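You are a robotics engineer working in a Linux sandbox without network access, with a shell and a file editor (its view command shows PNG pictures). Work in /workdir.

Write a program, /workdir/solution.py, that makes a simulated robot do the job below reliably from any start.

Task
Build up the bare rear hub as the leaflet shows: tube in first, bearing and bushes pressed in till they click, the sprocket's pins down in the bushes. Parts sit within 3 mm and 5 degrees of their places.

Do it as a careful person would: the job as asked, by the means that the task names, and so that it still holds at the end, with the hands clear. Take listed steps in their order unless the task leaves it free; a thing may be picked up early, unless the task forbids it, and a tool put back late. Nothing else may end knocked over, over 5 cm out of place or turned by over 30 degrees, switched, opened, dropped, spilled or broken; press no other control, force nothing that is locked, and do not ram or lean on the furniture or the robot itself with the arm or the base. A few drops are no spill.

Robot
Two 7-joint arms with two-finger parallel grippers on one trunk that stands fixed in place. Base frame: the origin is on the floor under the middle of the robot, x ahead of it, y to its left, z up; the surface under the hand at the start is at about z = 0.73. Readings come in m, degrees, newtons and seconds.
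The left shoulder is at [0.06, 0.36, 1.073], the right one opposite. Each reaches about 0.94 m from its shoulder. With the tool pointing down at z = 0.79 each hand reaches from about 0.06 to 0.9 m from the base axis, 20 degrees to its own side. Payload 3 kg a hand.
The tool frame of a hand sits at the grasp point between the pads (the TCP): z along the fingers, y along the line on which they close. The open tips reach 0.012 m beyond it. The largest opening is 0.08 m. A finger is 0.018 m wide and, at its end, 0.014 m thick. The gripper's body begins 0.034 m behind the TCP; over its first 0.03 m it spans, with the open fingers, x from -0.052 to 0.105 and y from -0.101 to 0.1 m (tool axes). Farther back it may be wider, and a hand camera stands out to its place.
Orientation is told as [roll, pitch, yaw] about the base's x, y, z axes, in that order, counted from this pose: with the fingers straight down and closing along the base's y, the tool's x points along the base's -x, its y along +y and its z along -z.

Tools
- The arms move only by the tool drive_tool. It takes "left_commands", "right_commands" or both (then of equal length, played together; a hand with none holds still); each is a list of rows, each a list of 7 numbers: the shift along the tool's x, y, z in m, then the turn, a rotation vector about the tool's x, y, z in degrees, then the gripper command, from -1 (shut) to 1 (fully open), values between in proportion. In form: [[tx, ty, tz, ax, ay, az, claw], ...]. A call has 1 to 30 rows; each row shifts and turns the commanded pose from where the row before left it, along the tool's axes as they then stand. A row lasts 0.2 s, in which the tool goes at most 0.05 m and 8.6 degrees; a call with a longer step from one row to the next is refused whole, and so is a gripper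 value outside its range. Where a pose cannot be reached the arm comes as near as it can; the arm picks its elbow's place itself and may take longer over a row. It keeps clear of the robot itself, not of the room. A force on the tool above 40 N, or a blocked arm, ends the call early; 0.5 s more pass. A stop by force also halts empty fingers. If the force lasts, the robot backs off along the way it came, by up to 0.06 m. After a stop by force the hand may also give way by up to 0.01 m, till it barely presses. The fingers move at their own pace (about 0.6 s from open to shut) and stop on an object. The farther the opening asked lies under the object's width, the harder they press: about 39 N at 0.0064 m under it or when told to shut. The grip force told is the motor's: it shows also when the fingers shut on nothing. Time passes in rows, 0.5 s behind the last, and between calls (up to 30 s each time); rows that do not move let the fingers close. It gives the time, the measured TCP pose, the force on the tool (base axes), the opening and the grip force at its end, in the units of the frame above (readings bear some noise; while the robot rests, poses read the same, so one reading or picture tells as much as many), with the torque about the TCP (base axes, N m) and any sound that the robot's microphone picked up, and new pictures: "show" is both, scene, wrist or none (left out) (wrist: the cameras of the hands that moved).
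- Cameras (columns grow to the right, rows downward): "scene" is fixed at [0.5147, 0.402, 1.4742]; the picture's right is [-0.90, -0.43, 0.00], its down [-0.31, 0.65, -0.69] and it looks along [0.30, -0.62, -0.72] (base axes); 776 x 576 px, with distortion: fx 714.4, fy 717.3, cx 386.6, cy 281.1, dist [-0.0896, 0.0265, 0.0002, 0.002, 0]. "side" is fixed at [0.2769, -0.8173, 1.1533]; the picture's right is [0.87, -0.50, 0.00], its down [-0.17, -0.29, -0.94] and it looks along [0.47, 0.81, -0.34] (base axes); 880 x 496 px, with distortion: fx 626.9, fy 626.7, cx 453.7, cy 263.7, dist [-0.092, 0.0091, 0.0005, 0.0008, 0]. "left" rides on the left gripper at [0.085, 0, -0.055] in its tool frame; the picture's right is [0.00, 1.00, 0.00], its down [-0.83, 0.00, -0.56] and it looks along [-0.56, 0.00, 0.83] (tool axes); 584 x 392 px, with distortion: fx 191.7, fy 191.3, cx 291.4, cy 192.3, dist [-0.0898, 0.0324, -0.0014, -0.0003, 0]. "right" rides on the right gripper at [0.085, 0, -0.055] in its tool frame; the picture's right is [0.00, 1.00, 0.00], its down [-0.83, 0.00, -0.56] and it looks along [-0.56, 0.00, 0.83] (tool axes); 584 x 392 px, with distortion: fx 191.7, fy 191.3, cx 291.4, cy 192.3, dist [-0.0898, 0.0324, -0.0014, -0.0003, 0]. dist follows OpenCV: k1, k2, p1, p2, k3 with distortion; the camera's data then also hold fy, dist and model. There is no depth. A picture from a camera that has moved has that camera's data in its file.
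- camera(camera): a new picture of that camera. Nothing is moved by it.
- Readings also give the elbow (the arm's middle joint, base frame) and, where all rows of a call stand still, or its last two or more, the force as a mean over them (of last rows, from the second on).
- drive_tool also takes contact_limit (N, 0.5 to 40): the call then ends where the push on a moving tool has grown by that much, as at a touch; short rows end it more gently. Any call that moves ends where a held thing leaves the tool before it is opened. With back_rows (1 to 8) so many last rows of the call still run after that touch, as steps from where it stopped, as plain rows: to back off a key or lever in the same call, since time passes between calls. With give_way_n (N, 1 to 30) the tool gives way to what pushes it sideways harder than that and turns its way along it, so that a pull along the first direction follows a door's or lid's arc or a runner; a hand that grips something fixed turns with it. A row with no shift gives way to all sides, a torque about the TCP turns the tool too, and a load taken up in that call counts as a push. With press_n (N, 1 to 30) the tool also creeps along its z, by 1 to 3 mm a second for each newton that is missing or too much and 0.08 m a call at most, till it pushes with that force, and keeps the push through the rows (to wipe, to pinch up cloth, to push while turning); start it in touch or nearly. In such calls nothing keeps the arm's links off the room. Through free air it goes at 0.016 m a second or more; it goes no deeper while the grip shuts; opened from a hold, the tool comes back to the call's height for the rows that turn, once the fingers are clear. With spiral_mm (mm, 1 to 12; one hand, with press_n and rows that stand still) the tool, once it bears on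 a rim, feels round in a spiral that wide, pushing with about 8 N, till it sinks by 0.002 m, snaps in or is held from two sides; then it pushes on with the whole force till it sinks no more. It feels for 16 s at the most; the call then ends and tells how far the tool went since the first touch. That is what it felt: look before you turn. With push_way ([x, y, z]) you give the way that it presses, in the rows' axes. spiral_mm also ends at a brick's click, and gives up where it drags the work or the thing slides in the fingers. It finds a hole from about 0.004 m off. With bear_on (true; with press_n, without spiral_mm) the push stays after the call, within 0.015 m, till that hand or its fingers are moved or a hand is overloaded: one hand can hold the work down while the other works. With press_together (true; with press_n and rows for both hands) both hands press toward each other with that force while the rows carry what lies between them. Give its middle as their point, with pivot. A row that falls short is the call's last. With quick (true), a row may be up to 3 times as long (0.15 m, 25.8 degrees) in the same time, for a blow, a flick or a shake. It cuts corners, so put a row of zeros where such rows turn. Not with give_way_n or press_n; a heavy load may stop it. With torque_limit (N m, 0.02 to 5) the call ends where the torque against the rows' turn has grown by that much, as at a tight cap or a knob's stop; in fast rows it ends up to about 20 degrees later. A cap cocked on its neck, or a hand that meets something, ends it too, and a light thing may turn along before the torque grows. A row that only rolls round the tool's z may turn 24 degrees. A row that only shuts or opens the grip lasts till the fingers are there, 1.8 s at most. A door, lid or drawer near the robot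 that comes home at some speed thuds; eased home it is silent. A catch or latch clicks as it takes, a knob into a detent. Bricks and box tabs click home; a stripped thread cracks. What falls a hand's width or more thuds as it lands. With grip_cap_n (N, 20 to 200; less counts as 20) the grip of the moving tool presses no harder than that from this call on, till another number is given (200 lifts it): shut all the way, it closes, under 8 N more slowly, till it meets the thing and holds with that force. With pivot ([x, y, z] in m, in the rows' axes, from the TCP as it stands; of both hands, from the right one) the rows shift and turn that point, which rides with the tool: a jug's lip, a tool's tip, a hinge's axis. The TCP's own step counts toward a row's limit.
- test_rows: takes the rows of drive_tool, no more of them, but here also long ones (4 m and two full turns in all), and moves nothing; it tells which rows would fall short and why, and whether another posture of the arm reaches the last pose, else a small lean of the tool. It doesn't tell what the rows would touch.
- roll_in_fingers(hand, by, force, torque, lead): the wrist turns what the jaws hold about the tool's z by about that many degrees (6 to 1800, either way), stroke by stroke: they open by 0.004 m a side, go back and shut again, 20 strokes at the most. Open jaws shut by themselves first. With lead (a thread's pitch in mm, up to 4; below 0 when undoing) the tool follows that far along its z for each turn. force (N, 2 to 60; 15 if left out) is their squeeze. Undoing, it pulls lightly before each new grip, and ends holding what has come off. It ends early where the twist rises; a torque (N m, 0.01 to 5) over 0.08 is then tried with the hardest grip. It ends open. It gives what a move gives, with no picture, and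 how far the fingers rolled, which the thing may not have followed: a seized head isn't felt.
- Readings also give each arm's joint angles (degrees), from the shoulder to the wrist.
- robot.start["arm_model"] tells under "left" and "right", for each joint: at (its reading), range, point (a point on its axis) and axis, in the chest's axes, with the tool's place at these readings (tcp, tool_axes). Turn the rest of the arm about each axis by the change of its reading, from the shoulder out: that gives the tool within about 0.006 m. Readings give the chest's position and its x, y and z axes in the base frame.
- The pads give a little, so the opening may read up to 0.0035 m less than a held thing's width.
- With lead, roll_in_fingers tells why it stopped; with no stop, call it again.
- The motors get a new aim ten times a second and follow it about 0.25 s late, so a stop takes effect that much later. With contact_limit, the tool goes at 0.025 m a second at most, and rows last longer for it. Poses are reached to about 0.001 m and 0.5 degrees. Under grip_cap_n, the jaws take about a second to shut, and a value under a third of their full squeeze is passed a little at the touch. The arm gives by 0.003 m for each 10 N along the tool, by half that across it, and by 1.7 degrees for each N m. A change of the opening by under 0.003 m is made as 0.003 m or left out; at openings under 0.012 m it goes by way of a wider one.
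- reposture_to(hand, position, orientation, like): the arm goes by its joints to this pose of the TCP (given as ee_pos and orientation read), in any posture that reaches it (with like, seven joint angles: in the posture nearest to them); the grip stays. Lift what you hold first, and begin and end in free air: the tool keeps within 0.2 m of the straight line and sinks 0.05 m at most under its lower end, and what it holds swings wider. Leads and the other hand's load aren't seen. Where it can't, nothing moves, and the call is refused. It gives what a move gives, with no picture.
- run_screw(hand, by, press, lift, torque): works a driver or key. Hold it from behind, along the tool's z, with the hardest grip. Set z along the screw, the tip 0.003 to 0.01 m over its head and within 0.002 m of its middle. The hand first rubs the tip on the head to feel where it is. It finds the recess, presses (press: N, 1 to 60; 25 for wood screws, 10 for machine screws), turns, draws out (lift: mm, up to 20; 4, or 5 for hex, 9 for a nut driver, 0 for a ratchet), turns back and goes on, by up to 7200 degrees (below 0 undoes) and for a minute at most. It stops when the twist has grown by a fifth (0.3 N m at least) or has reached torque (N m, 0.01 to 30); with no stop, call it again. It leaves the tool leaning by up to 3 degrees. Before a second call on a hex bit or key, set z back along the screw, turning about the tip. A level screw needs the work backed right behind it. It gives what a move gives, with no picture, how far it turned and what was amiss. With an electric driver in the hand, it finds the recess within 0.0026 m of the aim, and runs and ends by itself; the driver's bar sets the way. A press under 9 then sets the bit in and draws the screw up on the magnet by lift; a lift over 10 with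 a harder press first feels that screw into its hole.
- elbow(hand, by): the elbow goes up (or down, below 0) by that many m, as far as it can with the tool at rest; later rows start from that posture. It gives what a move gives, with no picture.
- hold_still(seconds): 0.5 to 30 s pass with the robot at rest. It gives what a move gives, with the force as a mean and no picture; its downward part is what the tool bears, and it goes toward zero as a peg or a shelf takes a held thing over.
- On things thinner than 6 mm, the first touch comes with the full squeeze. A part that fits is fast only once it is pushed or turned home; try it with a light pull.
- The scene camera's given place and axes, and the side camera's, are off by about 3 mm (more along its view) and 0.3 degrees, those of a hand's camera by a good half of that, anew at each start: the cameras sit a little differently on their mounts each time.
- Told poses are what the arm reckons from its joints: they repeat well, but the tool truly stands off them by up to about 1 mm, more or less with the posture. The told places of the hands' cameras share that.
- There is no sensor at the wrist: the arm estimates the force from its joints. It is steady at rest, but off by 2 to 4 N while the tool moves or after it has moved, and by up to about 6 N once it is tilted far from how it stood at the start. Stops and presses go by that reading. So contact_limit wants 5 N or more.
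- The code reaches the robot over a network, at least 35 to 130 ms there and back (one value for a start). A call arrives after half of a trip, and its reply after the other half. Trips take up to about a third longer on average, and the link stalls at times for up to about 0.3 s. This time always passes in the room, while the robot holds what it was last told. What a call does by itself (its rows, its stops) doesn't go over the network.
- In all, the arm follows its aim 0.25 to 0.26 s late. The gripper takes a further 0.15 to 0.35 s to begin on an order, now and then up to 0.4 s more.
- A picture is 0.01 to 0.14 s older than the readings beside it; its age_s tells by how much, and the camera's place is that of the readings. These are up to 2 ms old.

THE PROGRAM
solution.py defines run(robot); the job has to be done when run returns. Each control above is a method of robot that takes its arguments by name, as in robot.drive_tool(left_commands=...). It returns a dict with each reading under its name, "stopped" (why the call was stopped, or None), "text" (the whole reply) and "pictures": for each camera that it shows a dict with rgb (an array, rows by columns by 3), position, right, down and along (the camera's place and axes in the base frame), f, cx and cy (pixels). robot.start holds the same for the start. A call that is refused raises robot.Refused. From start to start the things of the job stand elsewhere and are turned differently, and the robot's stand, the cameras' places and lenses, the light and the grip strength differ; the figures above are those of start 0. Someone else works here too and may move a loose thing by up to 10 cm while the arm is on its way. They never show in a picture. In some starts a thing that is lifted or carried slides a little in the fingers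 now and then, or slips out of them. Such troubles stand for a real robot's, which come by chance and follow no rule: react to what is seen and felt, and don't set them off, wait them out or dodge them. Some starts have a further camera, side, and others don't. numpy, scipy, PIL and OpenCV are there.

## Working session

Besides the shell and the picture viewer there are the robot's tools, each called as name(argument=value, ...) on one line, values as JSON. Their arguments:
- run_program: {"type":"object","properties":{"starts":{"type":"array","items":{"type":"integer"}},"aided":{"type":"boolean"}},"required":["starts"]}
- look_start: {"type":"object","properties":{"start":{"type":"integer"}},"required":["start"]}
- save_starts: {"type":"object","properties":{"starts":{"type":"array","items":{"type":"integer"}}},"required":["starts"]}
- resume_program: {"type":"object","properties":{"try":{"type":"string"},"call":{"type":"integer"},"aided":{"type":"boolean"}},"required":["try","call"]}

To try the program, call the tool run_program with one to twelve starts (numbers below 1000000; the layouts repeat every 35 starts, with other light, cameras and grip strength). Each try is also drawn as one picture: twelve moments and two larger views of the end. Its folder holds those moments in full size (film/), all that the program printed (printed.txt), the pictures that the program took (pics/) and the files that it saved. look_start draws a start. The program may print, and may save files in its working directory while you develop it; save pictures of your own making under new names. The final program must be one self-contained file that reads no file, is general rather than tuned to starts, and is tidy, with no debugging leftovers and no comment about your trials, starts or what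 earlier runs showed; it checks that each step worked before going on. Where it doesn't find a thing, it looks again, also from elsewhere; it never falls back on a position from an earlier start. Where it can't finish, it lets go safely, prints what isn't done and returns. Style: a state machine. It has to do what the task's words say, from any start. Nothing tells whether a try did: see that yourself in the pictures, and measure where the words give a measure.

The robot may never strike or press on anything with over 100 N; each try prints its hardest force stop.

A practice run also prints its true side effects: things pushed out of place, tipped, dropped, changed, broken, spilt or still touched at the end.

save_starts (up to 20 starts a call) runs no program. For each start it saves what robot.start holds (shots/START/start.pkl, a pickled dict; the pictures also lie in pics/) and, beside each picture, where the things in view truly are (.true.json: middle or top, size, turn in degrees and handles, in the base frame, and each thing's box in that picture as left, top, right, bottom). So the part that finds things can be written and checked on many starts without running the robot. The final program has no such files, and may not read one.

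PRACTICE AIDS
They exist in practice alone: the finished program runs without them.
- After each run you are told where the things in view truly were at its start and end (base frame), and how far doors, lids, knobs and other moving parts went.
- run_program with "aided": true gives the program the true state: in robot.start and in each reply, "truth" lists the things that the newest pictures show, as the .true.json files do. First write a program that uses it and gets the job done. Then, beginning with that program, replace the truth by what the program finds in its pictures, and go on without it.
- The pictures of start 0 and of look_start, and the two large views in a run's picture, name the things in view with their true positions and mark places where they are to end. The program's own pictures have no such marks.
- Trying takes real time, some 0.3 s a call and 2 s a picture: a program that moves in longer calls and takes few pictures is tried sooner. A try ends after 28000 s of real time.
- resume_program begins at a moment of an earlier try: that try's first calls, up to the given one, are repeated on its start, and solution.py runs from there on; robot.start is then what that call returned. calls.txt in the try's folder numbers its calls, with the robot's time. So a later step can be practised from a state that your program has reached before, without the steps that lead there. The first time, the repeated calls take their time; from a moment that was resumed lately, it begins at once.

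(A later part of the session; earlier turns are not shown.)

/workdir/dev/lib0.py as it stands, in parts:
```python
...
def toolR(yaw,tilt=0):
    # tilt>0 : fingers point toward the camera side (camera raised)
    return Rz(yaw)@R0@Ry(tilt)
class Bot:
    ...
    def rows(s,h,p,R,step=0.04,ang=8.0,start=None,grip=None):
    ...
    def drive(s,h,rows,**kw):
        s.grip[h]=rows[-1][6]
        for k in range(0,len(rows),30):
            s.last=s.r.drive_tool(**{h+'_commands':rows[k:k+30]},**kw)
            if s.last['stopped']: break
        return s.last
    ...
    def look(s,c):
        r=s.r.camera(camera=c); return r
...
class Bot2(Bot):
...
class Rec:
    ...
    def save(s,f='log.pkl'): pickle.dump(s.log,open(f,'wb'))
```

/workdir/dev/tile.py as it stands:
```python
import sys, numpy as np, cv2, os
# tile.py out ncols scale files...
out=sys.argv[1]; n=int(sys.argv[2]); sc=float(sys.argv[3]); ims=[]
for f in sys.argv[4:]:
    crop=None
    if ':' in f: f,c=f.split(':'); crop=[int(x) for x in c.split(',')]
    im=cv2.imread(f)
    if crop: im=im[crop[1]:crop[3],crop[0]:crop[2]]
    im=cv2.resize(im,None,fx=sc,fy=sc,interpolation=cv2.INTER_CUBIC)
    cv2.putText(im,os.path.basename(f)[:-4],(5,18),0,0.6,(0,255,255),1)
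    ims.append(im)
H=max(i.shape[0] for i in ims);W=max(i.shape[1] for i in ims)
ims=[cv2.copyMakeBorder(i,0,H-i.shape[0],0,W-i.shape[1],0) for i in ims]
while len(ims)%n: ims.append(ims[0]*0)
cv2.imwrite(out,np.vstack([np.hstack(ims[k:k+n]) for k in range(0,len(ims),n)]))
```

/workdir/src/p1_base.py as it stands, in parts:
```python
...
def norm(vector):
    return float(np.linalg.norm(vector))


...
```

```bash
cd /workdir; cat > dev/survey_run.py <<'E'
import sys; sys.path.insert(0,'/workdir/dev')
from lib0 import *
def run(robot):
    robot=Rec(robot)
    try: go(robot)
    finally: robot.save()
def path(b,h,p,y0,y1,t0,t1):
    p0=b.cmd[h][0]; n=max(1,math.ceil(abs(y1-y0)/8),math.ceil(np.linalg.norm(p-p0)/.04)); rows=[]
    for k in range(1,n+1):
        P=p0+(p-p0)*k/n; R=toolR(y0+(y1-y0)*k/n,t0+(t1-t0)*k/n)
        rows+=b.rows(h,P,R,step=1,ang=90,start=b.cmd[h]); b.cmd[h]=(P,R)
    return rows+[[0,0,0,0,0,0,1]]
def go(robot):
    b=Bot2(robot)
    S={'left':1,'right':-1}
    R={h:path(b,h,np.array([.45,.4*s,1.04]),0,-180*s,0,0) for h,s in S.items()}
    print(robot.drive_tool(left_commands=R['left'],right_commands=R['right'])['text'])
    for h,s in S.items():
        for y in(.28,.09):
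            r=b.drive(h,path(b,h,np.array([.66,y*s,1.02]),-180*s,-180*s,0 if y>.2 else 20,20)); print(r[h+'_ee_pos'],r[h+'_orientation'],r['stopped']); b.look(h)
        b.drive(h,path(b,h,np.array([.45,.4*s,1.04]),-180*s,-180*s,20,0))
    b.look('scene')
E
cp dev/survey_run.py solution.py
```

```text
(no output)
```

run_program(starts=[0,1,2,3,4,5,6,7,8,9,10,20], aided=true)

```text
start 0: the program ran to its end; ended at 20 s after 12 calls; force stops 0; side effects: none; picture: runs/008_start0/film.png
truly, at the start (base frame, m): bare rear hub middle [0.833, -0.131, 0.774], turned -86.0 degrees; black bearing spacer tube middle [0.756, 0.088, 0.751], turned 107.0 degrees; rear sprocket middle [0.682, -0.326, 0.749], turned -73.0 degrees; axle collar middle [0.628, -0.167, 0.742], turned 150.0 degrees; sealed wheel bearing middle [0.849, 0.008, 0.735], turned 8.0 degrees; rubber cush bush middle [0.694, -0.198, 0.744], turned -66.0 degrees; rubber cush bush middle [0.638, -0.076, 0.744], turned 119.0 degrees; rubber cush bush middle [0.686, -0.135, 0.744], turned 37.0 degrees; rubber cush bush middle [0.709, -0.007, 0.744], turned 23.0 degrees; collar block middle [0.825, -0.32, 0.737], turned -90.0 degrees
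truly, at the end (base frame, m): bare rear hub middle [0.833, -0.131, 0.774], turned -86.0 degrees; black bearing spacer tube middle [0.756, 0.088, 0.751], turned 107.0 degrees; rear sprocket middle [0.682, -0.326, 0.749], turned -73.0 degrees; axle collar middle [0.628, -0.167, 0.742], turned 150.0 degrees; sealed wheel bearing middle [0.849, 0.008, 0.735], turned 8.0 degrees; rubber cush bush middle [0.694, -0.198, 0.744], turned -66.0 degrees; rubber cush bush middle [0.638, -0.076, 0.744], turned 119.0 degrees; rubber cush bush middle [0.686, -0.135, 0.744], turned 37.0 degrees; rubber cush bush middle [0.709, -0.007, 0.744], turned 23.0 degrees
time_s: 5.4
left_ee_pos: [0.4504, 0.3998, 1.0392]
left_orientation: [0.0, -0.1, 179.9]
left_ft_force: [0.6, -0.9, 0.2]
left_moment: [0.07, -0.16, -0.11]
left_finger_gap: 0.08
left_finger_force: 0.0
left_joint angles: [30.9, -30.5, -35.3, 148.6, -20.1, 58.8, -169.8]
left_elbow: [-0.0039, 0.4541, 1.379]
right_ee_pos: [0.45, -0.3996, 1.0396]
right_orientation: [0.1, 0.0, 180.0]
right_ft_force: [0.4, 0.0, 0.4]
right_moment: [-0.12, 0.1, 0.08]
right_finger_gap: 0.08
right_finger_force: 0.1
right_joint angles: [17.5, -27.2, -22.6, 149.1, -12.2, 56.9, -176.0]
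right_elbow: [-0.0042, -0.4129, 1.3891]
left joints allow a turn about the tool's z of: [70.0, -350.0]
right joints allow a turn about the tool's z of: [350.0, -70.0]
chest position: [0.0002, -0.0001, 1.073]
chest axes: [[1.0, 0.0, 0.0], [0.0, 1.0, 0.0], [0.0, 0.0, 1.0]]
[0.66, 0.2798, 1.02] [0.0, 20.1, 179.9] None
[0.659, 0.0896, 1.0194] [0.0, 20.1, 179.9] None
[0.6596, -0.2796, 1.0197] [-0.1, 19.9, 179.9] None
[0.6592, -0.0895, 1.02] [-0.1, 19.9, 179.9] None

start 1: the program ran to its end; ended at 21 s after 12 calls; force stops 0; side effects: none; picture: runs/008_start1/film.png
truly, at the start (base frame, m): bare rear hub middle [0.786, 0.048, 0.774], turned -92.0 degrees; black bearing spacer tube middle [0.722, 0.158, 0.751], turned 61.0 degrees; rear sprocket middle [0.631, -0.191, 0.749], turned 19.0 degrees; axle collar middle [0.617, 0.046, 0.742], turned -124.0 degrees; sealed wheel bearing middle [0.797, 0.228, 0.735], turned 83.0 degrees; rubber cush bush middle [0.576, -0.02, 0.744], turned 2.0 degrees; rubber cush bush middle [0.621, 0.159, 0.744], turned -159.0 degrees; rubber cush bush middle [0.681, -0.018, 0.744], turned -83.0 degrees; rubber cush bush middle [0.664, 0.26, 0.744], turned 3.0 degrees; collar block middle [0.775, -0.17, 0.737], turned -90.0 degrees; blue plastic tray middle [0.76, 0.545, 0.745], turned -90.0 degrees; rear hub leaflet middle [0.976, 0.011, 0.863], turned -90.0 degrees
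truly, at the end (base frame, m): bare rear hub middle [0.786, 0.048, 0.774], turned -92.0 degrees; black bearing spacer tube middle [0.722, 0.158, 0.751], turned 61.0 degrees; rear sprocket middle [0.631, -0.191, 0.749], turned 19.0 degrees; axle collar middle [0.617, 0.046, 0.742], turned -124.0 degrees; sealed wheel bearing middle [0.797, 0.228, 0.735], turned 83.0 degrees; rubber cush bush middle [0.576, -0.02, 0.744], turned 2.0 degrees; rubber cush bush middle [0.621, 0.159, 0.744], turned -159.0 degrees; rubber cush bush middle [0.681, -0.018, 0.744], turned -83.0 degrees; rubber cush bush middle [0.664, 0.26, 0.744], turned 3.0 degrees
time_s: 5.5
left_ee_pos: [0.4496, 0.4003, 1.0405]
left_orientation: [0.1, -0.1, 179.9]
left_ft_force: [1.7, -1.6, 1.0]
left_moment: [0.16, -0.01, -0.04]
left_finger_gap: 0.08
left_finger_force: 0.0
left_joint angles: [15.4, -27.0, -20.6, 149.1, -10.8, 57.0, -177.3]
left_elbow: [-0.0039, 0.4081, 1.39]
right_ee_pos: [0.4495, -0.4005, 1.041]
right_orientation: [-0.2, 0.3, -179.7]
right_ft_force: [0.0, -0.5, 1.6]
right_moment: [-0.09, 0.09, 0.03]
right_finger_gap: 0.08
right_finger_force: 0.0
right_joint angles: [10.2, -26.4, -15.7, 149.3, -8.1, 56.3, -179.7]
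right_elbow: [-0.0051, -0.394, 1.3911]
left joints allow a turn about the tool's z of: [70.0, -350.0]
right joints allow a turn about the tool's z of: [350.0, -70.0]
chest position: [0.0002, -0.0, 1.073]
chest axes: [[1.0, 0.0, 0.0], [0.0, 1.0, 0.0], [0.0, 0.0, 1.0]]
[0.6594, 0.2797, 1.0203] [-0.3, 20.0, 179.7] None
[0.6588, 0.0895, 1.0204] [-0.1, 20.0, 179.8] None
[0.6597, -0.2812, 1.021] [0.1, 20.0, -179.9] None
[0.6589, -0.091, 1.0206] [0.1, 20.0, -179.9] None

start 2: the program ran to its end; ended at 20 s after 12 calls; force stops 0; side effects: none; picture: runs/008_start2/film.png
truly, at the start (base frame, m): bare rear hub middle [0.762, -0.075, 0.774], turned -87.0 degrees; black bearing spacer tube middle [0.723, 0.036, 0.751], turned 4.0 degrees; rear sprocket middle [0.63, -0.285, 0.749], turned -88.0 degrees; axle collar middle [0.771, -0.359, 0.742], turned 123.0 degrees; sealed wheel bearing middle [0.679, 0.077, 0.735], turned -3.0 degrees; rubber cush bush middle [0.788, 0.168, 0.744], turned 169.0 degrees; rubber cush bush middle [0.647, -0.032, 0.744], turned -2.0 degrees; rubber cush bush middle [0.626, 0.032, 0.744], turned 74.0 degrees; rubber cush bush middle [0.58, -0.029, 0.744], turned -110.0 degrees; collar block middle [0.775, -0.27, 0.737], turned -90.0 degrees
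truly, at the end (base frame, m): bare rear hub middle [0.762, -0.075, 0.774], turned -87.0 degrees; black bearing spacer tube middle [0.723, 0.036, 0.751], turned 4.0 degrees; rear sprocket middle [0.63, -0.285, 0.749], turned -88.0 degrees; axle collar middle [0.771, -0.359, 0.742], turned 123.0 degrees; sealed wheel bearing middle [0.679, 0.077, 0.735], turned -3.0 degrees; rubber cush bush middle [0.788, 0.168, 0.744], turned 169.0 degrees; rubber cush bush middle [0.647, -0.032, 0.744], turned -2.0 degrees; rubber cush bush middle [0.626, 0.032, 0.744], turned 74.0 degrees; rubber cush bush middle [0.58, -0.029, 0.744], turned -110.0 degrees; blue plastic tray middle [0.76, 0.445, 0.745], turned -90.0 degrees
time_s: 5.4
left_ee_pos: [0.4501, 0.4003, 1.041]
left_orientation: [0.2, -0.1, 179.9]
left_ft_force: [0.9, -0.8, 0.6]
left_moment: [0.01, 0.13, -0.06]
left_finger_gap: 0.08
left_finger_force: 0.1
left_joint angles: [28.7, -30.0, -33.2, 148.5, -18.5, 58.7, -171.1]
left_elbow: [-0.005, 0.4471, 1.3811]
right_ee_pos: [0.4502, -0.3999, 1.0395]
right_orientation: [0.1, 0.0, -179.6]
right_ft_force: [1.8, 0.3, -1.9]
right_moment: [-0.08, 0.28, -0.03]
right_finger_gap: 0.08
right_finger_force: 0.1
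right_joint angles: [22.0, -28.2, -26.9, 149.0, -14.8, 57.3, -174.4]
right_elbow: [-0.004, -0.426, 1.3859]
left joints allow a turn about the tool's z of: [70.0, -350.0]
right joints allow a turn about the tool's z of: [350.0, -70.0]
chest position: [-0.0, 0.0, 1.073]
chest axes: [[1.0, 0.0, 0.0], [0.0, 1.0, -0.0001], [0.0, 0.0001, 1.0]]
[0.6595, 0.2796, 1.0212] [-0.3, 19.9, 180.0] None
[0.659, 0.09, 1.0209] [-0.2, 19.9, -180.0] None
[0.6592, -0.2798, 1.019] [-0.1, 19.8, 179.9] None
[0.6591, -0.0902, 1.0191] [-0.1, 19.8, 179.9] None

start 3: the program ran to its end; ended at 20 s after 12 calls; force stops 0; side effects: none; picture: runs/008_start3/film.png
truly, at the start (base frame, m): bare rear hub middle [0.773, 0.041, 0.774], turned -106.0 degrees; black bearing spacer tube middle [0.575, 0.146, 0.751], turned -36.0 degrees; rear sprocket middle [0.641, -0.26, 0.749], turned -65.0 degrees; axle collar middle [0.765, -0.29, 0.742], turned 59.0 degrees; sealed wheel bearing middle [0.825, 0.216, 0.735], turned 157.0 degrees; rubber cush bush middle [0.676, -0.086, 0.744], turned -92.0 degrees; rubber cush bush middle [0.561, 0.006, 0.744], turned -164.0 degrees; rubber cush bush middle [0.621, 0.127, 0.744], turned 85.0 degrees; rubber cush bush middle [0.667, 0.217, 0.744], turned -26.0 degrees; collar block middle [0.775, -0.22, 0.737], turned -90.0 degrees
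truly, at the end (base frame, m): bare rear hub middle [0.773, 0.041, 0.774], turned -106.0 degrees; black bearing spacer tube middle [0.575, 0.146, 0.751], turned -36.0 degrees; rear sprocket middle [0.641, -0.26, 0.749], turned -65.0 degrees; axle collar middle [0.765, -0.29, 0.742], turned 59.0 degrees; sealed wheel bearing middle [0.825, 0.216, 0.735], turned 157.0 degrees; rubber cush bush middle [0.676, -0.086, 0.744], turned -92.0 degrees; rubber cush bush middle [0.561, 0.006, 0.744], turned -164.0 degrees; rubber cush bush middle [0.621, 0.127, 0.744], turned 85.0 degrees; rubber cush bush middle [0.667, 0.217, 0.744], turned -26.0 degrees; blue plastic tray middle [0.76, 0.495, 0.745], turned -90.0 degrees
time_s: 5.5
left_ee_pos: [0.4499, 0.4001, 1.0391]
left_orientation: [0.1, 0.0, 179.7]
left_ft_force: [-0.9, 1.2, -1.4]
left_moment: [-0.1, -0.11, 0.11]
left_finger_gap: 0.0799
left_finger_force: 0.0
left_joint angles: [28.2, -29.8, -32.8, 148.9, -18.4, 58.2, -171.4]
left_elbow: [-0.0051, 0.4451, 1.382]
right_ee_pos: [0.4501, -0.3999, 1.0394]
right_orientation: [-0.2, 0.0, -179.8]
right_ft_force: [1.4, 1.7, 0.0]
right_moment: [-0.24, 0.17, -0.02]
right_finger_gap: 0.0799
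right_finger_force: 0.0
right_joint angles: [25.5, -29.1, -30.3, 148.9, -16.6, 57.8, -172.7]
right_elbow: [-0.0039, -0.4371, 1.3841]
left joints allow a turn about the tool's z of: [70.0, -350.0]
right joints allow a turn about the tool's z of: [350.0, -70.0]
chest position: [0.0001, -0.0001, 1.0729]
chest axes: [[1.0, 0.0, -0.0001], [0.0, 1.0, 0.0], [0.0001, 0.0, 1.0]]
[0.6595, 0.2794, 1.0192] [0.1, 19.9, 179.9] None
[0.659, 0.0897, 1.0189] [0.0, 19.9, 179.9] None
[0.66, -0.2799, 1.0189] [0.1, 20.1, -179.8] None
[0.659, -0.0899, 1.0194] [0.2, 20.1, -179.8] None

start 4: the program ran to its end; ended at 20 s after 12 calls; force stops 0; side effects: none; picture: runs/008_start4/film.png
truly, at the start (base frame, m): bare rear hub middle [0.778, -0.174, 0.774], turned -90.0 degrees; black bearing spacer tube middle [0.568, 0.021, 0.751], turned -146.0 degrees; rear sprocket middle [0.634, -0.356, 0.749], turned -4.0 degrees; axle collar middle [0.619, -0.104, 0.742], turned -66.0 degrees; sealed wheel bearing middle [0.72, -0.025, 0.735], turned 44.0 degrees; rubber cush bush middle [0.623, 0.121, 0.744], turned 22.0 degrees; rubber cush bush middle [0.81, 0.023, 0.744], turned -37.0 degrees; rubber cush bush middle [0.668, -0.208, 0.744], turned 30.0 degrees; rubber cush bush middle [0.618, -0.166, 0.744], turned -5.0 degrees; collar block middle [0.775, -0.32, 0.737], turned -90.0 degrees
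truly, at the end (base frame, m): bare rear hub middle [0.778, -0.174, 0.774], turned -90.0 degrees; black bearing spacer tube middle [0.568, 0.021, 0.751], turned -146.0 degrees; rear sprocket middle [0.634, -0.356, 0.749], turned -4.0 degrees; axle collar middle [0.619, -0.104, 0.742], turned -66.0 degrees; sealed wheel bearing middle [0.72, -0.025, 0.735], turned 44.0 degrees; rubber cush bush middle [0.623, 0.121, 0.744], turned 22.0 degrees; rubber cush bush middle [0.81, 0.023, 0.744], turned -37.0 degrees; rubber cush bush middle [0.668, -0.208, 0.744], turned 30.0 degrees; rubber cush bush middle [0.618, -0.166, 0.744], turned -5.0 degrees; blue plastic tray middle [0.76, 0.395, 0.745], turned -90.0 degrees
time_s: 5.4
left_ee_pos: [0.4497, 0.4002, 1.0405]
left_orientation: [0.0, 0.2, 179.7]
left_ft_force: [-1.5, -0.2, -1.1]
left_moment: [0.23, -0.05, 0.1]
left_finger_gap: 0.08
left_finger_force: 0.0
left_joint angles: [17.6, -27.5, -22.8, 149.3, -12.3, 56.8, -176.4]
left_elbow: [-0.0049, 0.414, 1.3881]
right_ee_pos: [0.4503, -0.3998, 1.0399]
right_orientation: [0.0, 0.1, -179.7]
right_ft_force: [0.6, -0.3, -0.6]
right_moment: [-0.08, 0.03, 0.05]
right_finger_gap: 0.08
right_finger_force: 0.1
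right_joint angles: [14.6, -26.8, -19.8, 149.2, -10.5, 56.6, -177.7]
right_elbow: [-0.0041, -0.4059, 1.3901]
left joints allow a turn about the tool's z of: [70.0, -350.0]
right joints allow a turn about the tool's z of: [350.0, -70.0]
chest position: [-0.0002, 0.0, 1.0729]
chest axes: [[1.0, 0.0001, 0.0], [-0.0001, 1.0, 0.0], [0.0, 0.0, 1.0]]
[0.6597, 0.2794, 1.0195] [0.0, 19.8, 180.0] None
[0.66, 0.0898, 1.0199] [0.0, 19.9, -180.0] None
[0.6596, -0.28, 1.0201] [0.0, 19.9, 180.0] None
[0.6597, -0.0902, 1.0198] [0.0, 19.9, -180.0] None

start 5: the program ran to its end; ended at 20 s after 12 calls; force stops 0; side effects: none; picture: runs/008_start5/film.png
truly, at the start (base frame, m): bare rear hub middle [0.78, -0.05, 0.774], turned -90.0 degrees; black bearing spacer tube middle [0.85, 0.06, 0.751], turned 153.0 degrees; rear sprocket middle [0.628, -0.22, 0.749], turned -73.0 degrees; axle collar middle [0.773, -0.3, 0.742], turned 41.0 degrees; sealed wheel bearing middle [0.621, -0.085, 0.735], turned -33.0 degrees; rubber cush bush middle [0.619, -0.019, 0.744], turned 28.0 degrees; rubber cush bush middle [0.752, 0.121, 0.744], turned 94.0 degrees; rubber cush bush middle [0.688, 0.129, 0.744], turned -38.0 degrees; rubber cush bush middle [0.843, 0.153, 0.744], turned -95.0 degrees; collar block middle [0.775, -0.22, 0.737], turned -90.0 degrees
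truly, at the end (base frame, m): bare rear hub middle [0.78, -0.05, 0.774], turned -90.0 degrees; black bearing spacer tube middle [0.85, 0.06, 0.751], turned 153.0 degrees; rear sprocket middle [0.628, -0.22, 0.749], turned -73.0 degrees; axle collar middle [0.773, -0.3, 0.742], turned 41.0 degrees; sealed wheel bearing middle [0.621, -0.085, 0.735], turned -33.0 degrees; rubber cush bush middle [0.619, -0.019, 0.744], turned 28.0 degrees; rubber cush bush middle [0.752, 0.121, 0.744], turned 94.0 degrees; rubber cush bush middle [0.688, 0.129, 0.744], turned -38.0 degrees; rubber cush bush middle [0.843, 0.153, 0.744], turned -95.0 degrees; blue plastic tray middle [0.76, 0.495, 0.745], turned -90.0 degrees
time_s: 5.5
left_ee_pos: [0.4504, 0.4003, 1.0415]
left_orientation: [0.0, 0.1, 179.9]
left_ft_force: [-0.7, -0.3, 0.7]
left_moment: [0.34, 0.05, -0.24]
left_finger_gap: 0.08
left_finger_force: 0.0
left_joint angles: [8.7, -26.1, -14.2, 149.2, -7.4, 56.4, -180.1]
left_elbow: [-0.0039, 0.3898, 1.3919]
right_ee_pos: [0.4505, -0.4, 1.0406]
right_orientation: [-0.2, 0.1, -179.8]
right_ft_force: [-1.0, 1.7, -0.2]
right_moment: [-0.06, 0.09, 0.24]
right_finger_gap: 0.08
right_finger_force: 0.0
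right_joint angles: [26.4, -29.3, -31.1, 148.7, -17.1, 58.1, -172.2]
right_elbow: [-0.005, -0.44, 1.3829]
left joints allow a turn about the tool's z of: [70.0, -350.0]
right joints allow a turn about the tool's z of: [350.0, -70.0]
chest position: [0.0001, 0.0, 1.0731]
chest axes: [[1.0, 0.0, 0.0], [0.0, 1.0, 0.0], [0.0, 0.0, 1.0]]
[0.6603, 0.28, 1.0208] [-0.2, 19.7, -180.0] None
[0.6603, 0.0905, 1.0213] [-0.2, 19.8, -179.9] None
[0.6598, -0.2797, 1.0207] [-0.1, 19.9, 179.9] None
[0.6593, -0.0901, 1.0213] [-0.1, 19.9, 179.8] None

start 6: the program ran to its end; ended at 21 s after 12 calls; force stops 0; side effects: none; picture: runs/008_start6/film.png
truly, at the start (base frame, m): bare rear hub middle [0.747, 0.013, 0.774], turned 2.0 degrees; black bearing spacer tube middle [0.816, -0.103, 0.751], turned 148.0 degrees; rear sprocket middle [0.631, -0.176, 0.749], turned 29.0 degrees; axle collar middle [0.769, -0.11, 0.742], turned 75.0 degrees; sealed wheel bearing middle [0.804, 0.133, 0.735], turned -173.0 degrees; rubber cush bush middle [0.636, 0.228, 0.744], turned -16.0 degrees; rubber cush bush middle [0.679, 0.127, 0.744], turned 125.0 degrees; rubber cush bush middle [0.577, 0.134, 0.744], turned -107.0 degrees; rubber cush bush middle [0.542, 0.183, 0.744], turned -157.0 degrees; collar block middle [0.775, -0.22, 0.737], turned -90.0 degrees; rear hub leaflet middle [0.975, -0.055, 0.863], turned -90.0 degrees
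truly, at the end (base frame, m): bare rear hub middle [0.747, 0.013, 0.774], turned 2.0 degrees; black bearing spacer tube middle [0.816, -0.103, 0.751], turned 148.0 degrees; rear sprocket middle [0.631, -0.176, 0.749], turned 29.0 degrees; axle collar middle [0.769, -0.11, 0.742], turned 75.0 degrees; sealed wheel bearing middle [0.804, 0.133, 0.735], turned -173.0 degrees; rubber cush bush middle [0.636, 0.228, 0.744], turned -16.0 degrees; rubber cush bush middle [0.679, 0.127, 0.744], turned 125.0 degrees; rubber cush bush middle [0.577, 0.134, 0.744], turned -107.0 degrees; rubber cush bush middle [0.542, 0.183, 0.744], turned -157.0 degrees; blue plastic tray middle [0.76, 0.495, 0.745], turned -90.0 degrees
time_s: 5.5
left_ee_pos: [0.45, 0.4001, 1.0397]
left_orientation: [0.2, -0.2, 179.8]
left_ft_force: [-0.6, -1.2, 0.1]
left_moment: [0.13, -0.12, -0.19]
left_finger_gap: 0.08
left_finger_force: 0.0
left_joint angles: [24.7, -28.7, -29.5, 148.7, -16.0, 58.0, -173.3]
left_elbow: [-0.0041, 0.434, 1.3852]
right_ee_pos: [0.4499, -0.3994, 1.0406]
right_orientation: [-0.2, 0.0, 180.0]
right_ft_force: [-0.5, -1.6, -0.3]
right_moment: [0.16, 0.01, 0.02]
right_finger_gap: 0.08
right_finger_force: 0.0
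right_joint angles: [17.7, -27.4, -22.8, 149.0, -12.0, 57.1, -176.1]
right_elbow: [-0.004, -0.4139, 1.389]
left joints allow a turn about the tool's z of: [70.0, -350.0]
right joints allow a turn about the tool's z of: [350.0, -70.0]
chest position: [0.0001, 0.0001, 1.073]
chest axes: [[1.0, 0.0, 0.0], [0.0, 1.0, 0.0], [0.0, 0.0, 1.0]]
[0.6596, 0.2799, 1.0192] [0.1, 19.8, 179.9] None
[0.6588, 0.0896, 1.0197] [0.0, 19.9, 179.9] None
[0.6596, -0.2798, 1.0204] [-0.2, 19.9, -180.0] None
[0.6594, -0.0898, 1.021] [-0.2, 19.9, 180.0] None

start 7: the program ran to its end; ended at 21 s after 12 calls; force stops 0; side effects: none; picture: runs/008_start7/film.png
truly, at the start (base frame, m): bare rear hub middle [0.776, 0.018, 0.774], turned -95.0 degrees; black bearing spacer tube middle [0.875, 0.269, 0.751], turned 79.0 degrees; rear sprocket middle [0.618, -0.229, 0.749], turned 133.0 degrees; axle collar middle [0.842, -0.258, 0.742], turned 88.0 degrees; sealed wheel bearing middle [0.665, 0.176, 0.735], turned 76.0 degrees; rubber cush bush middle [0.563, 0.204, 0.744], turned -32.0 degrees; rubber cush bush middle [0.65, 0.053, 0.744], turned -138.0 degrees; rubber cush bush middle [0.633, -0.054, 0.744], turned 130.0 degrees; rubber cush bush middle [0.742, 0.213, 0.744], turned 127.0 degrees; collar block middle [0.775, -0.17, 0.737], turned -90.0 degrees; blue plastic tray middle [0.76, 0.545, 0.745], turned -90.0 degrees
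truly, at the end (base frame, m): bare rear hub middle [0.776, 0.018, 0.774], turned -95.0 degrees; black bearing spacer tube middle [0.875, 0.269, 0.751], turned 79.0 degrees; rear sprocket middle [0.618, -0.229, 0.749], turned 133.0 degrees; axle collar middle [0.842, -0.258, 0.742], turned 88.0 degrees; sealed wheel bearing middle [0.665, 0.176, 0.735], turned 76.0 degrees; rubber cush bush middle [0.563, 0.204, 0.744], turned -32.0 degrees; rubber cush bush middle [0.65, 0.053, 0.744], turned -138.0 degrees; rubber cush bush middle [0.633, -0.054, 0.744], turned 130.0 degrees; rubber cush bush middle [0.742, 0.213, 0.744], turned 127.0 degrees
time_s: 5.4
left_ee_pos: [0.4497, 0.4004, 1.0396]
left_orientation: [-0.1, 0.2, 179.9]
left_ft_force: [0.2, 0.7, 0.1]
left_moment: [0.06, -0.07, 0.0]
left_finger_gap: 0.08
left_finger_force: 0.0
left_joint angles: [15.2, -27.1, -20.4, 149.4, -11.1, 56.4, -177.2]
left_elbow: [-0.0051, 0.4072, 1.3901]
right_ee_pos: [0.4503, -0.3996, 1.0395]
right_orientation: [0.0, 0.1, -179.7]
right_ft_force: [1.3, 0.8, 1.2]
right_moment: [-0.05, 0.06, 0.15]
right_finger_gap: 0.08
right_finger_force: 0.1
right_joint angles: [20.4, -27.8, -25.3, 149.1, -13.8, 57.0, -175.1]
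right_elbow: [-0.0038, -0.421, 1.387]
left joints allow a turn about the tool's z of: [70.0, -350.0]
right joints allow a turn about the tool's z of: [350.0, -70.0]
chest position: [-0.0002, -0.0002, 1.073]
chest axes: [[1.0, 0.0, 0.0], [0.0, 1.0, 0.0], [0.0, 0.0, 1.0]]
[0.6598, 0.2798, 1.02] [0.2, 20.1, -180.0] None
[0.6591, 0.0901, 1.02] [0.2, 20.1, -180.0] None
[0.6596, -0.2795, 1.019] [-0.1, 20.0, 180.0] None
[0.6598, -0.0895, 1.0195] [-0.1, 19.9, -180.0] None

start 8: the program ran to its end; ended at 19 s after 12 calls; force stops 0; side effects: none; picture: runs/008_start8/film.png
truly, at the start (base frame, m): bare rear hub middle [0.832, -0.177, 0.774], turned -85.0 degrees; black bearing spacer tube middle [0.776, -0.017, 0.751], turned 104.0 degrees; rear sprocket middle [0.706, -0.354, 0.749], turned -93.0 degrees; axle collar middle [0.693, -0.211, 0.742], turned -70.0 degrees; sealed wheel bearing middle [0.847, -0.003, 0.735], turned 105.0 degrees; rubber cush bush middle [0.623, 0.01, 0.744], turned -26.0 degrees; rubber cush bush middle [0.677, -0.089, 0.744], turned 11.0 degrees; rubber cush bush middle [0.82, 0.052, 0.744], turned 81.0 degrees; rubber cush bush middle [0.623, -0.046, 0.744], turned -13.0 degrees; blue plastic tray middle [0.81, 0.395, 0.745], turned -90.0 degrees; collar block middle [0.825, -0.32, 0.737], turned -90.0 degrees
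truly, at the end (base frame, m): bare rear hub middle [0.832, -0.177, 0.774], turned -85.0 degrees; black bearing spacer tube middle [0.776, -0.017, 0.751], turned 104.0 degrees; rear sprocket middle [0.706, -0.354, 0.749], turned -93.0 degrees; axle collar middle [0.693, -0.211, 0.742], turned -70.0 degrees; sealed wheel bearing middle [0.847, -0.003, 0.735], turned 105.0 degrees; rubber cush bush middle [0.623, 0.01, 0.744], turned -26.0 degrees; rubber cush bush middle [0.677, -0.089, 0.744], turned 11.0 degrees; rubber cush bush middle [0.82, 0.052, 0.744], turned 81.0 degrees; rubber cush bush middle [0.623, -0.046, 0.744], turned -13.0 degrees
time_s: 5.4
left_ee_pos: [0.4501, 0.4003, 1.0399]
left_orientation: [0.0, -0.1, 179.7]
left_ft_force: [-0.2, -0.4, -0.6]
left_moment: [-0.06, -0.21, 0.13]
left_finger_gap: 0.08
left_finger_force: 0.1
left_joint angles: [9.7, -26.0, -15.1, 149.1, -7.9, 56.5, -179.8]
left_elbow: [-0.0029, 0.393, 1.3921]
right_ee_pos: [0.4501, -0.4002, 1.039]
right_orientation: [0.0, 0.1, -179.9]
right_ft_force: [1.6, 0.1, -0.7]
right_moment: [-0.03, 0.12, 0.01]
right_finger_gap: 0.08
right_finger_force: 0.1
right_joint angles: [18.7, -27.5, -23.9, 149.2, -12.9, 56.7, -175.7]
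right_elbow: [-0.0041, -0.4168, 1.3879]
left joints allow a turn about the tool's z of: [70.0, -350.0]
right joints allow a turn about the tool's z of: [350.0, -70.0]
chest position: [-0.0002, 0.0001, 1.0729]
chest axes: [[1.0, 0.0001, 0.0], [-0.0001, 1.0, 0.0], [0.0, 0.0, 1.0]]
[0.6599, 0.28, 1.0197] [-0.1, 19.9, 179.9] None
[0.6594, 0.0896, 1.0197] [-0.1, 20.0, 180.0] None
[0.6598, -0.2801, 1.0188] [-0.1, 19.9, -179.9] None
[0.6595, -0.0899, 1.0184] [-0.1, 19.9, -179.9] None

start 9: the program ran to its end; ended at 20 s after 12 calls; force stops 0; side effects: none; picture: runs/008_start9/film.png
truly, at the start (base frame, m): bare rear hub middle [0.789, -0.18, 0.774], turned -83.0 degrees; black bearing spacer tube middle [0.809, -0.057, 0.751], turned 97.0 degrees; rear sprocket middle [0.613, -0.169, 0.749], turned 83.0 degrees; axle collar middle [0.711, -0.381, 0.742], turned 152.0 degrees; sealed wheel bearing middle [0.592, 0.005, 0.735], turned -59.0 degrees; rubber cush bush middle [0.76, 0.014, 0.744], turned -51.0 degrees; rubber cush bush middle [0.744, 0.073, 0.744], turned 7.0 degrees; rubber cush bush middle [0.652, -0.059, 0.744], turned -172.0 degrees; rubber cush bush middle [0.877, 0.128, 0.744], turned 158.0 degrees; blue plastic tray middle [0.76, 0.395, 0.745], turned -90.0 degrees; collar block middle [0.755, -0.341, 0.737], turned -107.0 degrees
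truly, at the end (base frame, m): bare rear hub middle [0.789, -0.18, 0.774], turned -83.0 degrees; black bearing spacer tube middle [0.809, -0.057, 0.751], turned 97.0 degrees; rear sprocket middle [0.613, -0.169, 0.749], turned 83.0 degrees; axle collar middle [0.711, -0.381, 0.742], turned 152.0 degrees; sealed wheel bearing middle [0.592, 0.005, 0.735], turned -59.0 degrees; rubber cush bush middle [0.76, 0.014, 0.744], turned -51.0 degrees; rubber cush bush middle [0.744, 0.073, 0.744], turned 7.0 degrees; rubber cush bush middle [0.652, -0.059, 0.744], turned -172.0 degrees; rubber cush bush middle [0.877, 0.128, 0.744], turned 158.0 degrees; collar block middle [0.755, -0.341, 0.737], turned -107.0 degrees; blue plastic tray middle [0.76, 0.395, 0.745], turned -90.0 degrees
time_s: 5.4
left_ee_pos: [0.4505, 0.4, 1.0391]
left_orientation: [-0.2, -0.1, 179.8]
left_ft_force: [0.6, 0.1, -0.5]
left_moment: [0.09, 0.1, -0.17]
left_finger_gap: 0.0799
left_finger_force: 0.1
left_joint angles: [10.6, -26.0, -15.9, 149.2, -8.5, 56.3, -179.2]
left_elbow: [-0.0021, 0.3948, 1.392]
right_ee_pos: [0.4499, -0.3999, 1.0396]
right_orientation: [-0.2, 0.1, -179.8]
right_ft_force: [0.8, 0.4, 0.2]
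right_moment: [-0.08, 0.05, -0.07]
right_finger_gap: 0.0799
right_finger_force: 0.0
right_joint angles: [19.3, -27.7, -24.4, 149.2, -12.9, 57.0, -175.7]
right_elbow: [-0.004, -0.419, 1.388]
left joints allow a turn about the tool's z of: [70.0, -350.0]
right joints allow a turn about the tool's z of: [350.0, -70.0]
chest position: [0.0, 0.0, 1.0731]
chest axes: [[1.0, 0.0, 0.0], [0.0, 1.0, 0.0], [0.0, 0.0, 1.0]]
[0.6602, 0.2798, 1.0194] [0.1, 19.9, 179.7] None
[0.6598, 0.0898, 1.0197] [0.0, 19.9, 179.9] None
[0.6601, -0.2792, 1.02] [-0.2, 19.9, -179.7] None
[0.6593, -0.0896, 1.0195] [-0.1, 19.9, -179.9] None

start 10: the program ran to its end; ended at 20 s after 12 calls; force stops 0; side effects: none; picture: runs/008_start10/film.png
truly, at the start (base frame, m): bare rear hub middle [0.791, -0.084, 0.774], turned -87.0 degrees; black bearing spacer tube middle [0.638, 0.178, 0.751], turned -178.0 degrees; rear sprocket middle [0.632, -0.27, 0.749], turned -154.0 degrees; axle collar middle [0.664, -0.05, 0.742], turned -94.0 degrees; sealed wheel bearing middle [0.836, 0.146, 0.735], turned -48.0 degrees; rubber cush bush middle [0.781, 0.209, 0.744], turned -111.0 degrees; rubber cush bush middle [0.678, 0.012, 0.744], turned 121.0 degrees; rubber cush bush middle [0.796, 0.073, 0.744], turned 171.0 degrees; rubber cush bush middle [0.71, 0.081, 0.744], turned 5.0 degrees; blue plastic tray middle [0.76, 0.495, 0.745], turned -90.0 degrees; collar block middle [0.775, -0.22, 0.737], turned -90.0 degrees
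truly, at the end (base frame, m): bare rear hub middle [0.791, -0.084, 0.774], turned -87.0 degrees; black bearing spacer tube middle [0.638, 0.178, 0.751], turned -178.0 degrees; rear sprocket middle [0.632, -0.27, 0.749], turned -154.0 degrees; axle collar middle [0.664, -0.05, 0.742], turned -94.0 degrees; sealed wheel bearing middle [0.836, 0.146, 0.735], turned -48.0 degrees; rubber cush bush middle [0.781, 0.209, 0.744], turned -111.0 degrees; rubber cush bush middle [0.678, 0.012, 0.744], turned 121.0 degrees; rubber cush bush middle [0.796, 0.073, 0.744], turned 171.0 degrees; rubber cush bush middle [0.71, 0.081, 0.744], turned 5.0 degrees; blue plastic tray middle [0.76, 0.495, 0.745], turned -90.0 degrees
time_s: 5.4
left_ee_pos: [0.4496, 0.4001, 1.0388]
left_orientation: [0.1, 0.1, 179.9]
left_ft_force: [0.5, 0.3, 0.9]
left_moment: [0.05, 0.09, -0.18]
left_finger_gap: 0.08
left_finger_force: 0.0
left_joint angles: [6.9, -25.9, -12.5, 149.5, -6.3, 55.9, -180.9]
left_elbow: [-0.0031, 0.3849, 1.3921]
right_ee_pos: [0.4499, -0.4003, 1.0393]
right_orientation: [0.0, 0.0, -179.8]
right_ft_force: [-0.1, 1.2, -0.3]
right_moment: [-0.11, 0.19, -0.07]
right_finger_gap: 0.08
right_finger_force: 0.1
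right_joint angles: [24.3, -28.7, -29.1, 148.9, -16.0, 57.7, -173.3]
right_elbow: [-0.0039, -0.4331, 1.385]
left joints allow a turn about the tool's z of: [70.0, -350.0]
right joints allow a turn about the tool's z of: [350.0, -70.0]
chest position: [-0.0002, -0.0001, 1.073]
chest axes: [[1.0, 0.0, 0.0001], [0.0, 1.0, 0.0], [-0.0001, 0.0, 1.0]]
[0.6596, 0.2803, 1.0187] [0.2, 19.9, -179.9] None
[0.6594, 0.0899, 1.0188] [0.2, 20.0, -179.9] None
[0.6603, -0.2797, 1.019] [0.1, 19.9, -179.8] None
[0.6597, -0.0899, 1.0192] [0.1, 20.0, -179.8] None

start 20: the program ran to its end; ended at 20 s after 12 calls; force stops 0; side effects: none; picture: runs/008_start20/film.png
truly, at the start (base frame, m): bare rear hub middle [0.691, 0.091, 0.774], turned 31.0 degrees; black bearing spacer tube middle [0.729, 0.226, 0.751], turned -131.0 degrees; rear sprocket middle [0.517, -0.002, 0.749], turned -130.0 degrees; axle collar middle [0.667, -0.151, 0.742], turned -45.0 degrees; sealed wheel bearing middle [0.631, -0.045, 0.735], turned -135.0 degrees; rubber cush bush middle [0.733, -0.047, 0.744], turned 11.0 degrees; rubber cush bush middle [0.828, 0.238, 0.744], turned -123.0 degrees; rubber cush bush middle [0.858, 0.07, 0.744], turned 52.0 degrees; rubber cush bush middle [0.839, 0.008, 0.744], turned 120.0 degrees; collar block middle [0.605, -0.138, 0.737], turned -135.0 degrees; rear hub leaflet middle [0.872, -0.165, 0.863], turned -135.0 degrees
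truly, at the end (base frame, m): bare rear hub middle [0.691, 0.091, 0.774], turned 31.0 degrees; black bearing spacer tube middle [0.729, 0.226, 0.751], turned -131.0 degrees; rear sprocket middle [0.517, -0.002, 0.749], turned -130.0 degrees; axle collar middle [0.667, -0.151, 0.742], turned -45.0 degrees; sealed wheel bearing middle [0.631, -0.045, 0.735], turned -135.0 degrees; rubber cush bush middle [0.733, -0.047, 0.744], turned 11.0 degrees; rubber cush bush middle [0.828, 0.238, 0.744], turned -123.0 degrees; rubber cush bush middle [0.858, 0.07, 0.744], turned 52.0 degrees; rubber cush bush middle [0.839, 0.008, 0.744], turned 120.0 degrees; collar block middle [0.605, -0.138, 0.737], turned -135.0 degrees
time_s: 5.4
left_ee_pos: [0.4497, 0.3998, 1.0398]
left_orientation: [0.1, -0.1, 179.7]
left_ft_force: [0.8, -0.2, 0.1]
left_moment: [0.12, 0.16, 0.04]
left_finger_gap: 0.08
left_finger_force: 0.0
left_joint angles: [25.2, -29.0, -29.9, 148.8, -16.4, 58.0, -172.9]
left_elbow: [-0.0039, 0.436, 1.3841]
right_ee_pos: [0.4502, -0.4002, 1.0395]
right_orientation: [-0.1, 0.2, 179.9]
right_ft_force: [0.3, 1.2, -0.9]
right_moment: [-0.23, 0.22, 0.09]
right_finger_gap: 0.08
right_finger_force: 0.0
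right_joint angles: [24.0, -28.8, -28.9, 149.0, -15.9, 57.4, -173.1]
right_elbow: [-0.005, -0.4329, 1.3851]
left joints allow a turn about the tool's z of: [70.0, -350.0]
right joints allow a turn about the tool's z of: [350.0, -70.0]
chest position: [-0.0, 0.0001, 1.0729]
chest axes: [[1.0, -0.0001, 0.0], [0.0001, 1.0, 0.0], [0.0, 0.0, 1.0]]
[0.6595, 0.2787, 1.0201] [0.0, 20.2, 179.7] None
[0.6593, 0.0896, 1.0201] [-0.1, 20.2, 179.7] None
[0.6598, -0.28, 1.0195] [0.1, 19.9, 179.9] None
[0.6597, -0.0899, 1.0191] [0.1, 19.9, 179.9] None
```

```bash
cd /workdir; ls runs
```

```text
003_start9
004_start22
005_start22
006_start22
007_start22
008_start0
008_start1
008_start10
008_start2
008_start20
008_start3
008_start4
008_start5
008_start6
008_start7
008_start8
008_start9
```

```bash
cd /workdir; ls runs/008_start0/pics | grep png | tr '\n' ' '; python dev/tile.py dev/t.png 4 0.8 $(for i in 0 1 6 9 20; do ls runs/008_start$i/pics/0{03,05,08,10}_*.png; done)
```

```text
000_left.png 000_right.png 000_scene.png 000_side.png 004_left.png 006_left.png 010_right.png 012_right.png 015_scene.png ls: cannot access 'runs/008_start0/pics/003_*.png': No such file or directory
ls: cannot access 'runs/008_start0/pics/005_*.png': No such file or directory
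ls: cannot access 'runs/008_start0/pics/008_*.png': No such file or directory
ls: cannot access 'runs/008_start1/pics/003_*.png': No such file or directory
ls: cannot access 'runs/008_start1/pics/005_*.png': No such file or directory
ls: cannot access 'runs/008_start1/pics/008_*.png': No such file or directory
ls: cannot access 'runs/008_start6/pics/003_*.png': No such file or directory
ls: cannot access 'runs/008_start6/pics/005_*.png': No such file or directory
ls: cannot access 'runs/008_start6/pics/008_*.png': No such file or directory
ls: cannot access 'runs/008_start9/pics/003_*.png': No such file or directory
ls: cannot access 'runs/008_start9/pics/005_*.png': No such file or directory
ls: cannot access 'runs/008_start9/pics/008_*.png': No such file or directory
ls: cannot access 'runs/008_start20/pics/003_*.png': No such file or directory
ls: cannot access 'runs/008_start20/pics/005_*.png': No such file or directory
ls: cannot access 'runs/008_start20/pics/008_*.png': No such file or directory
```

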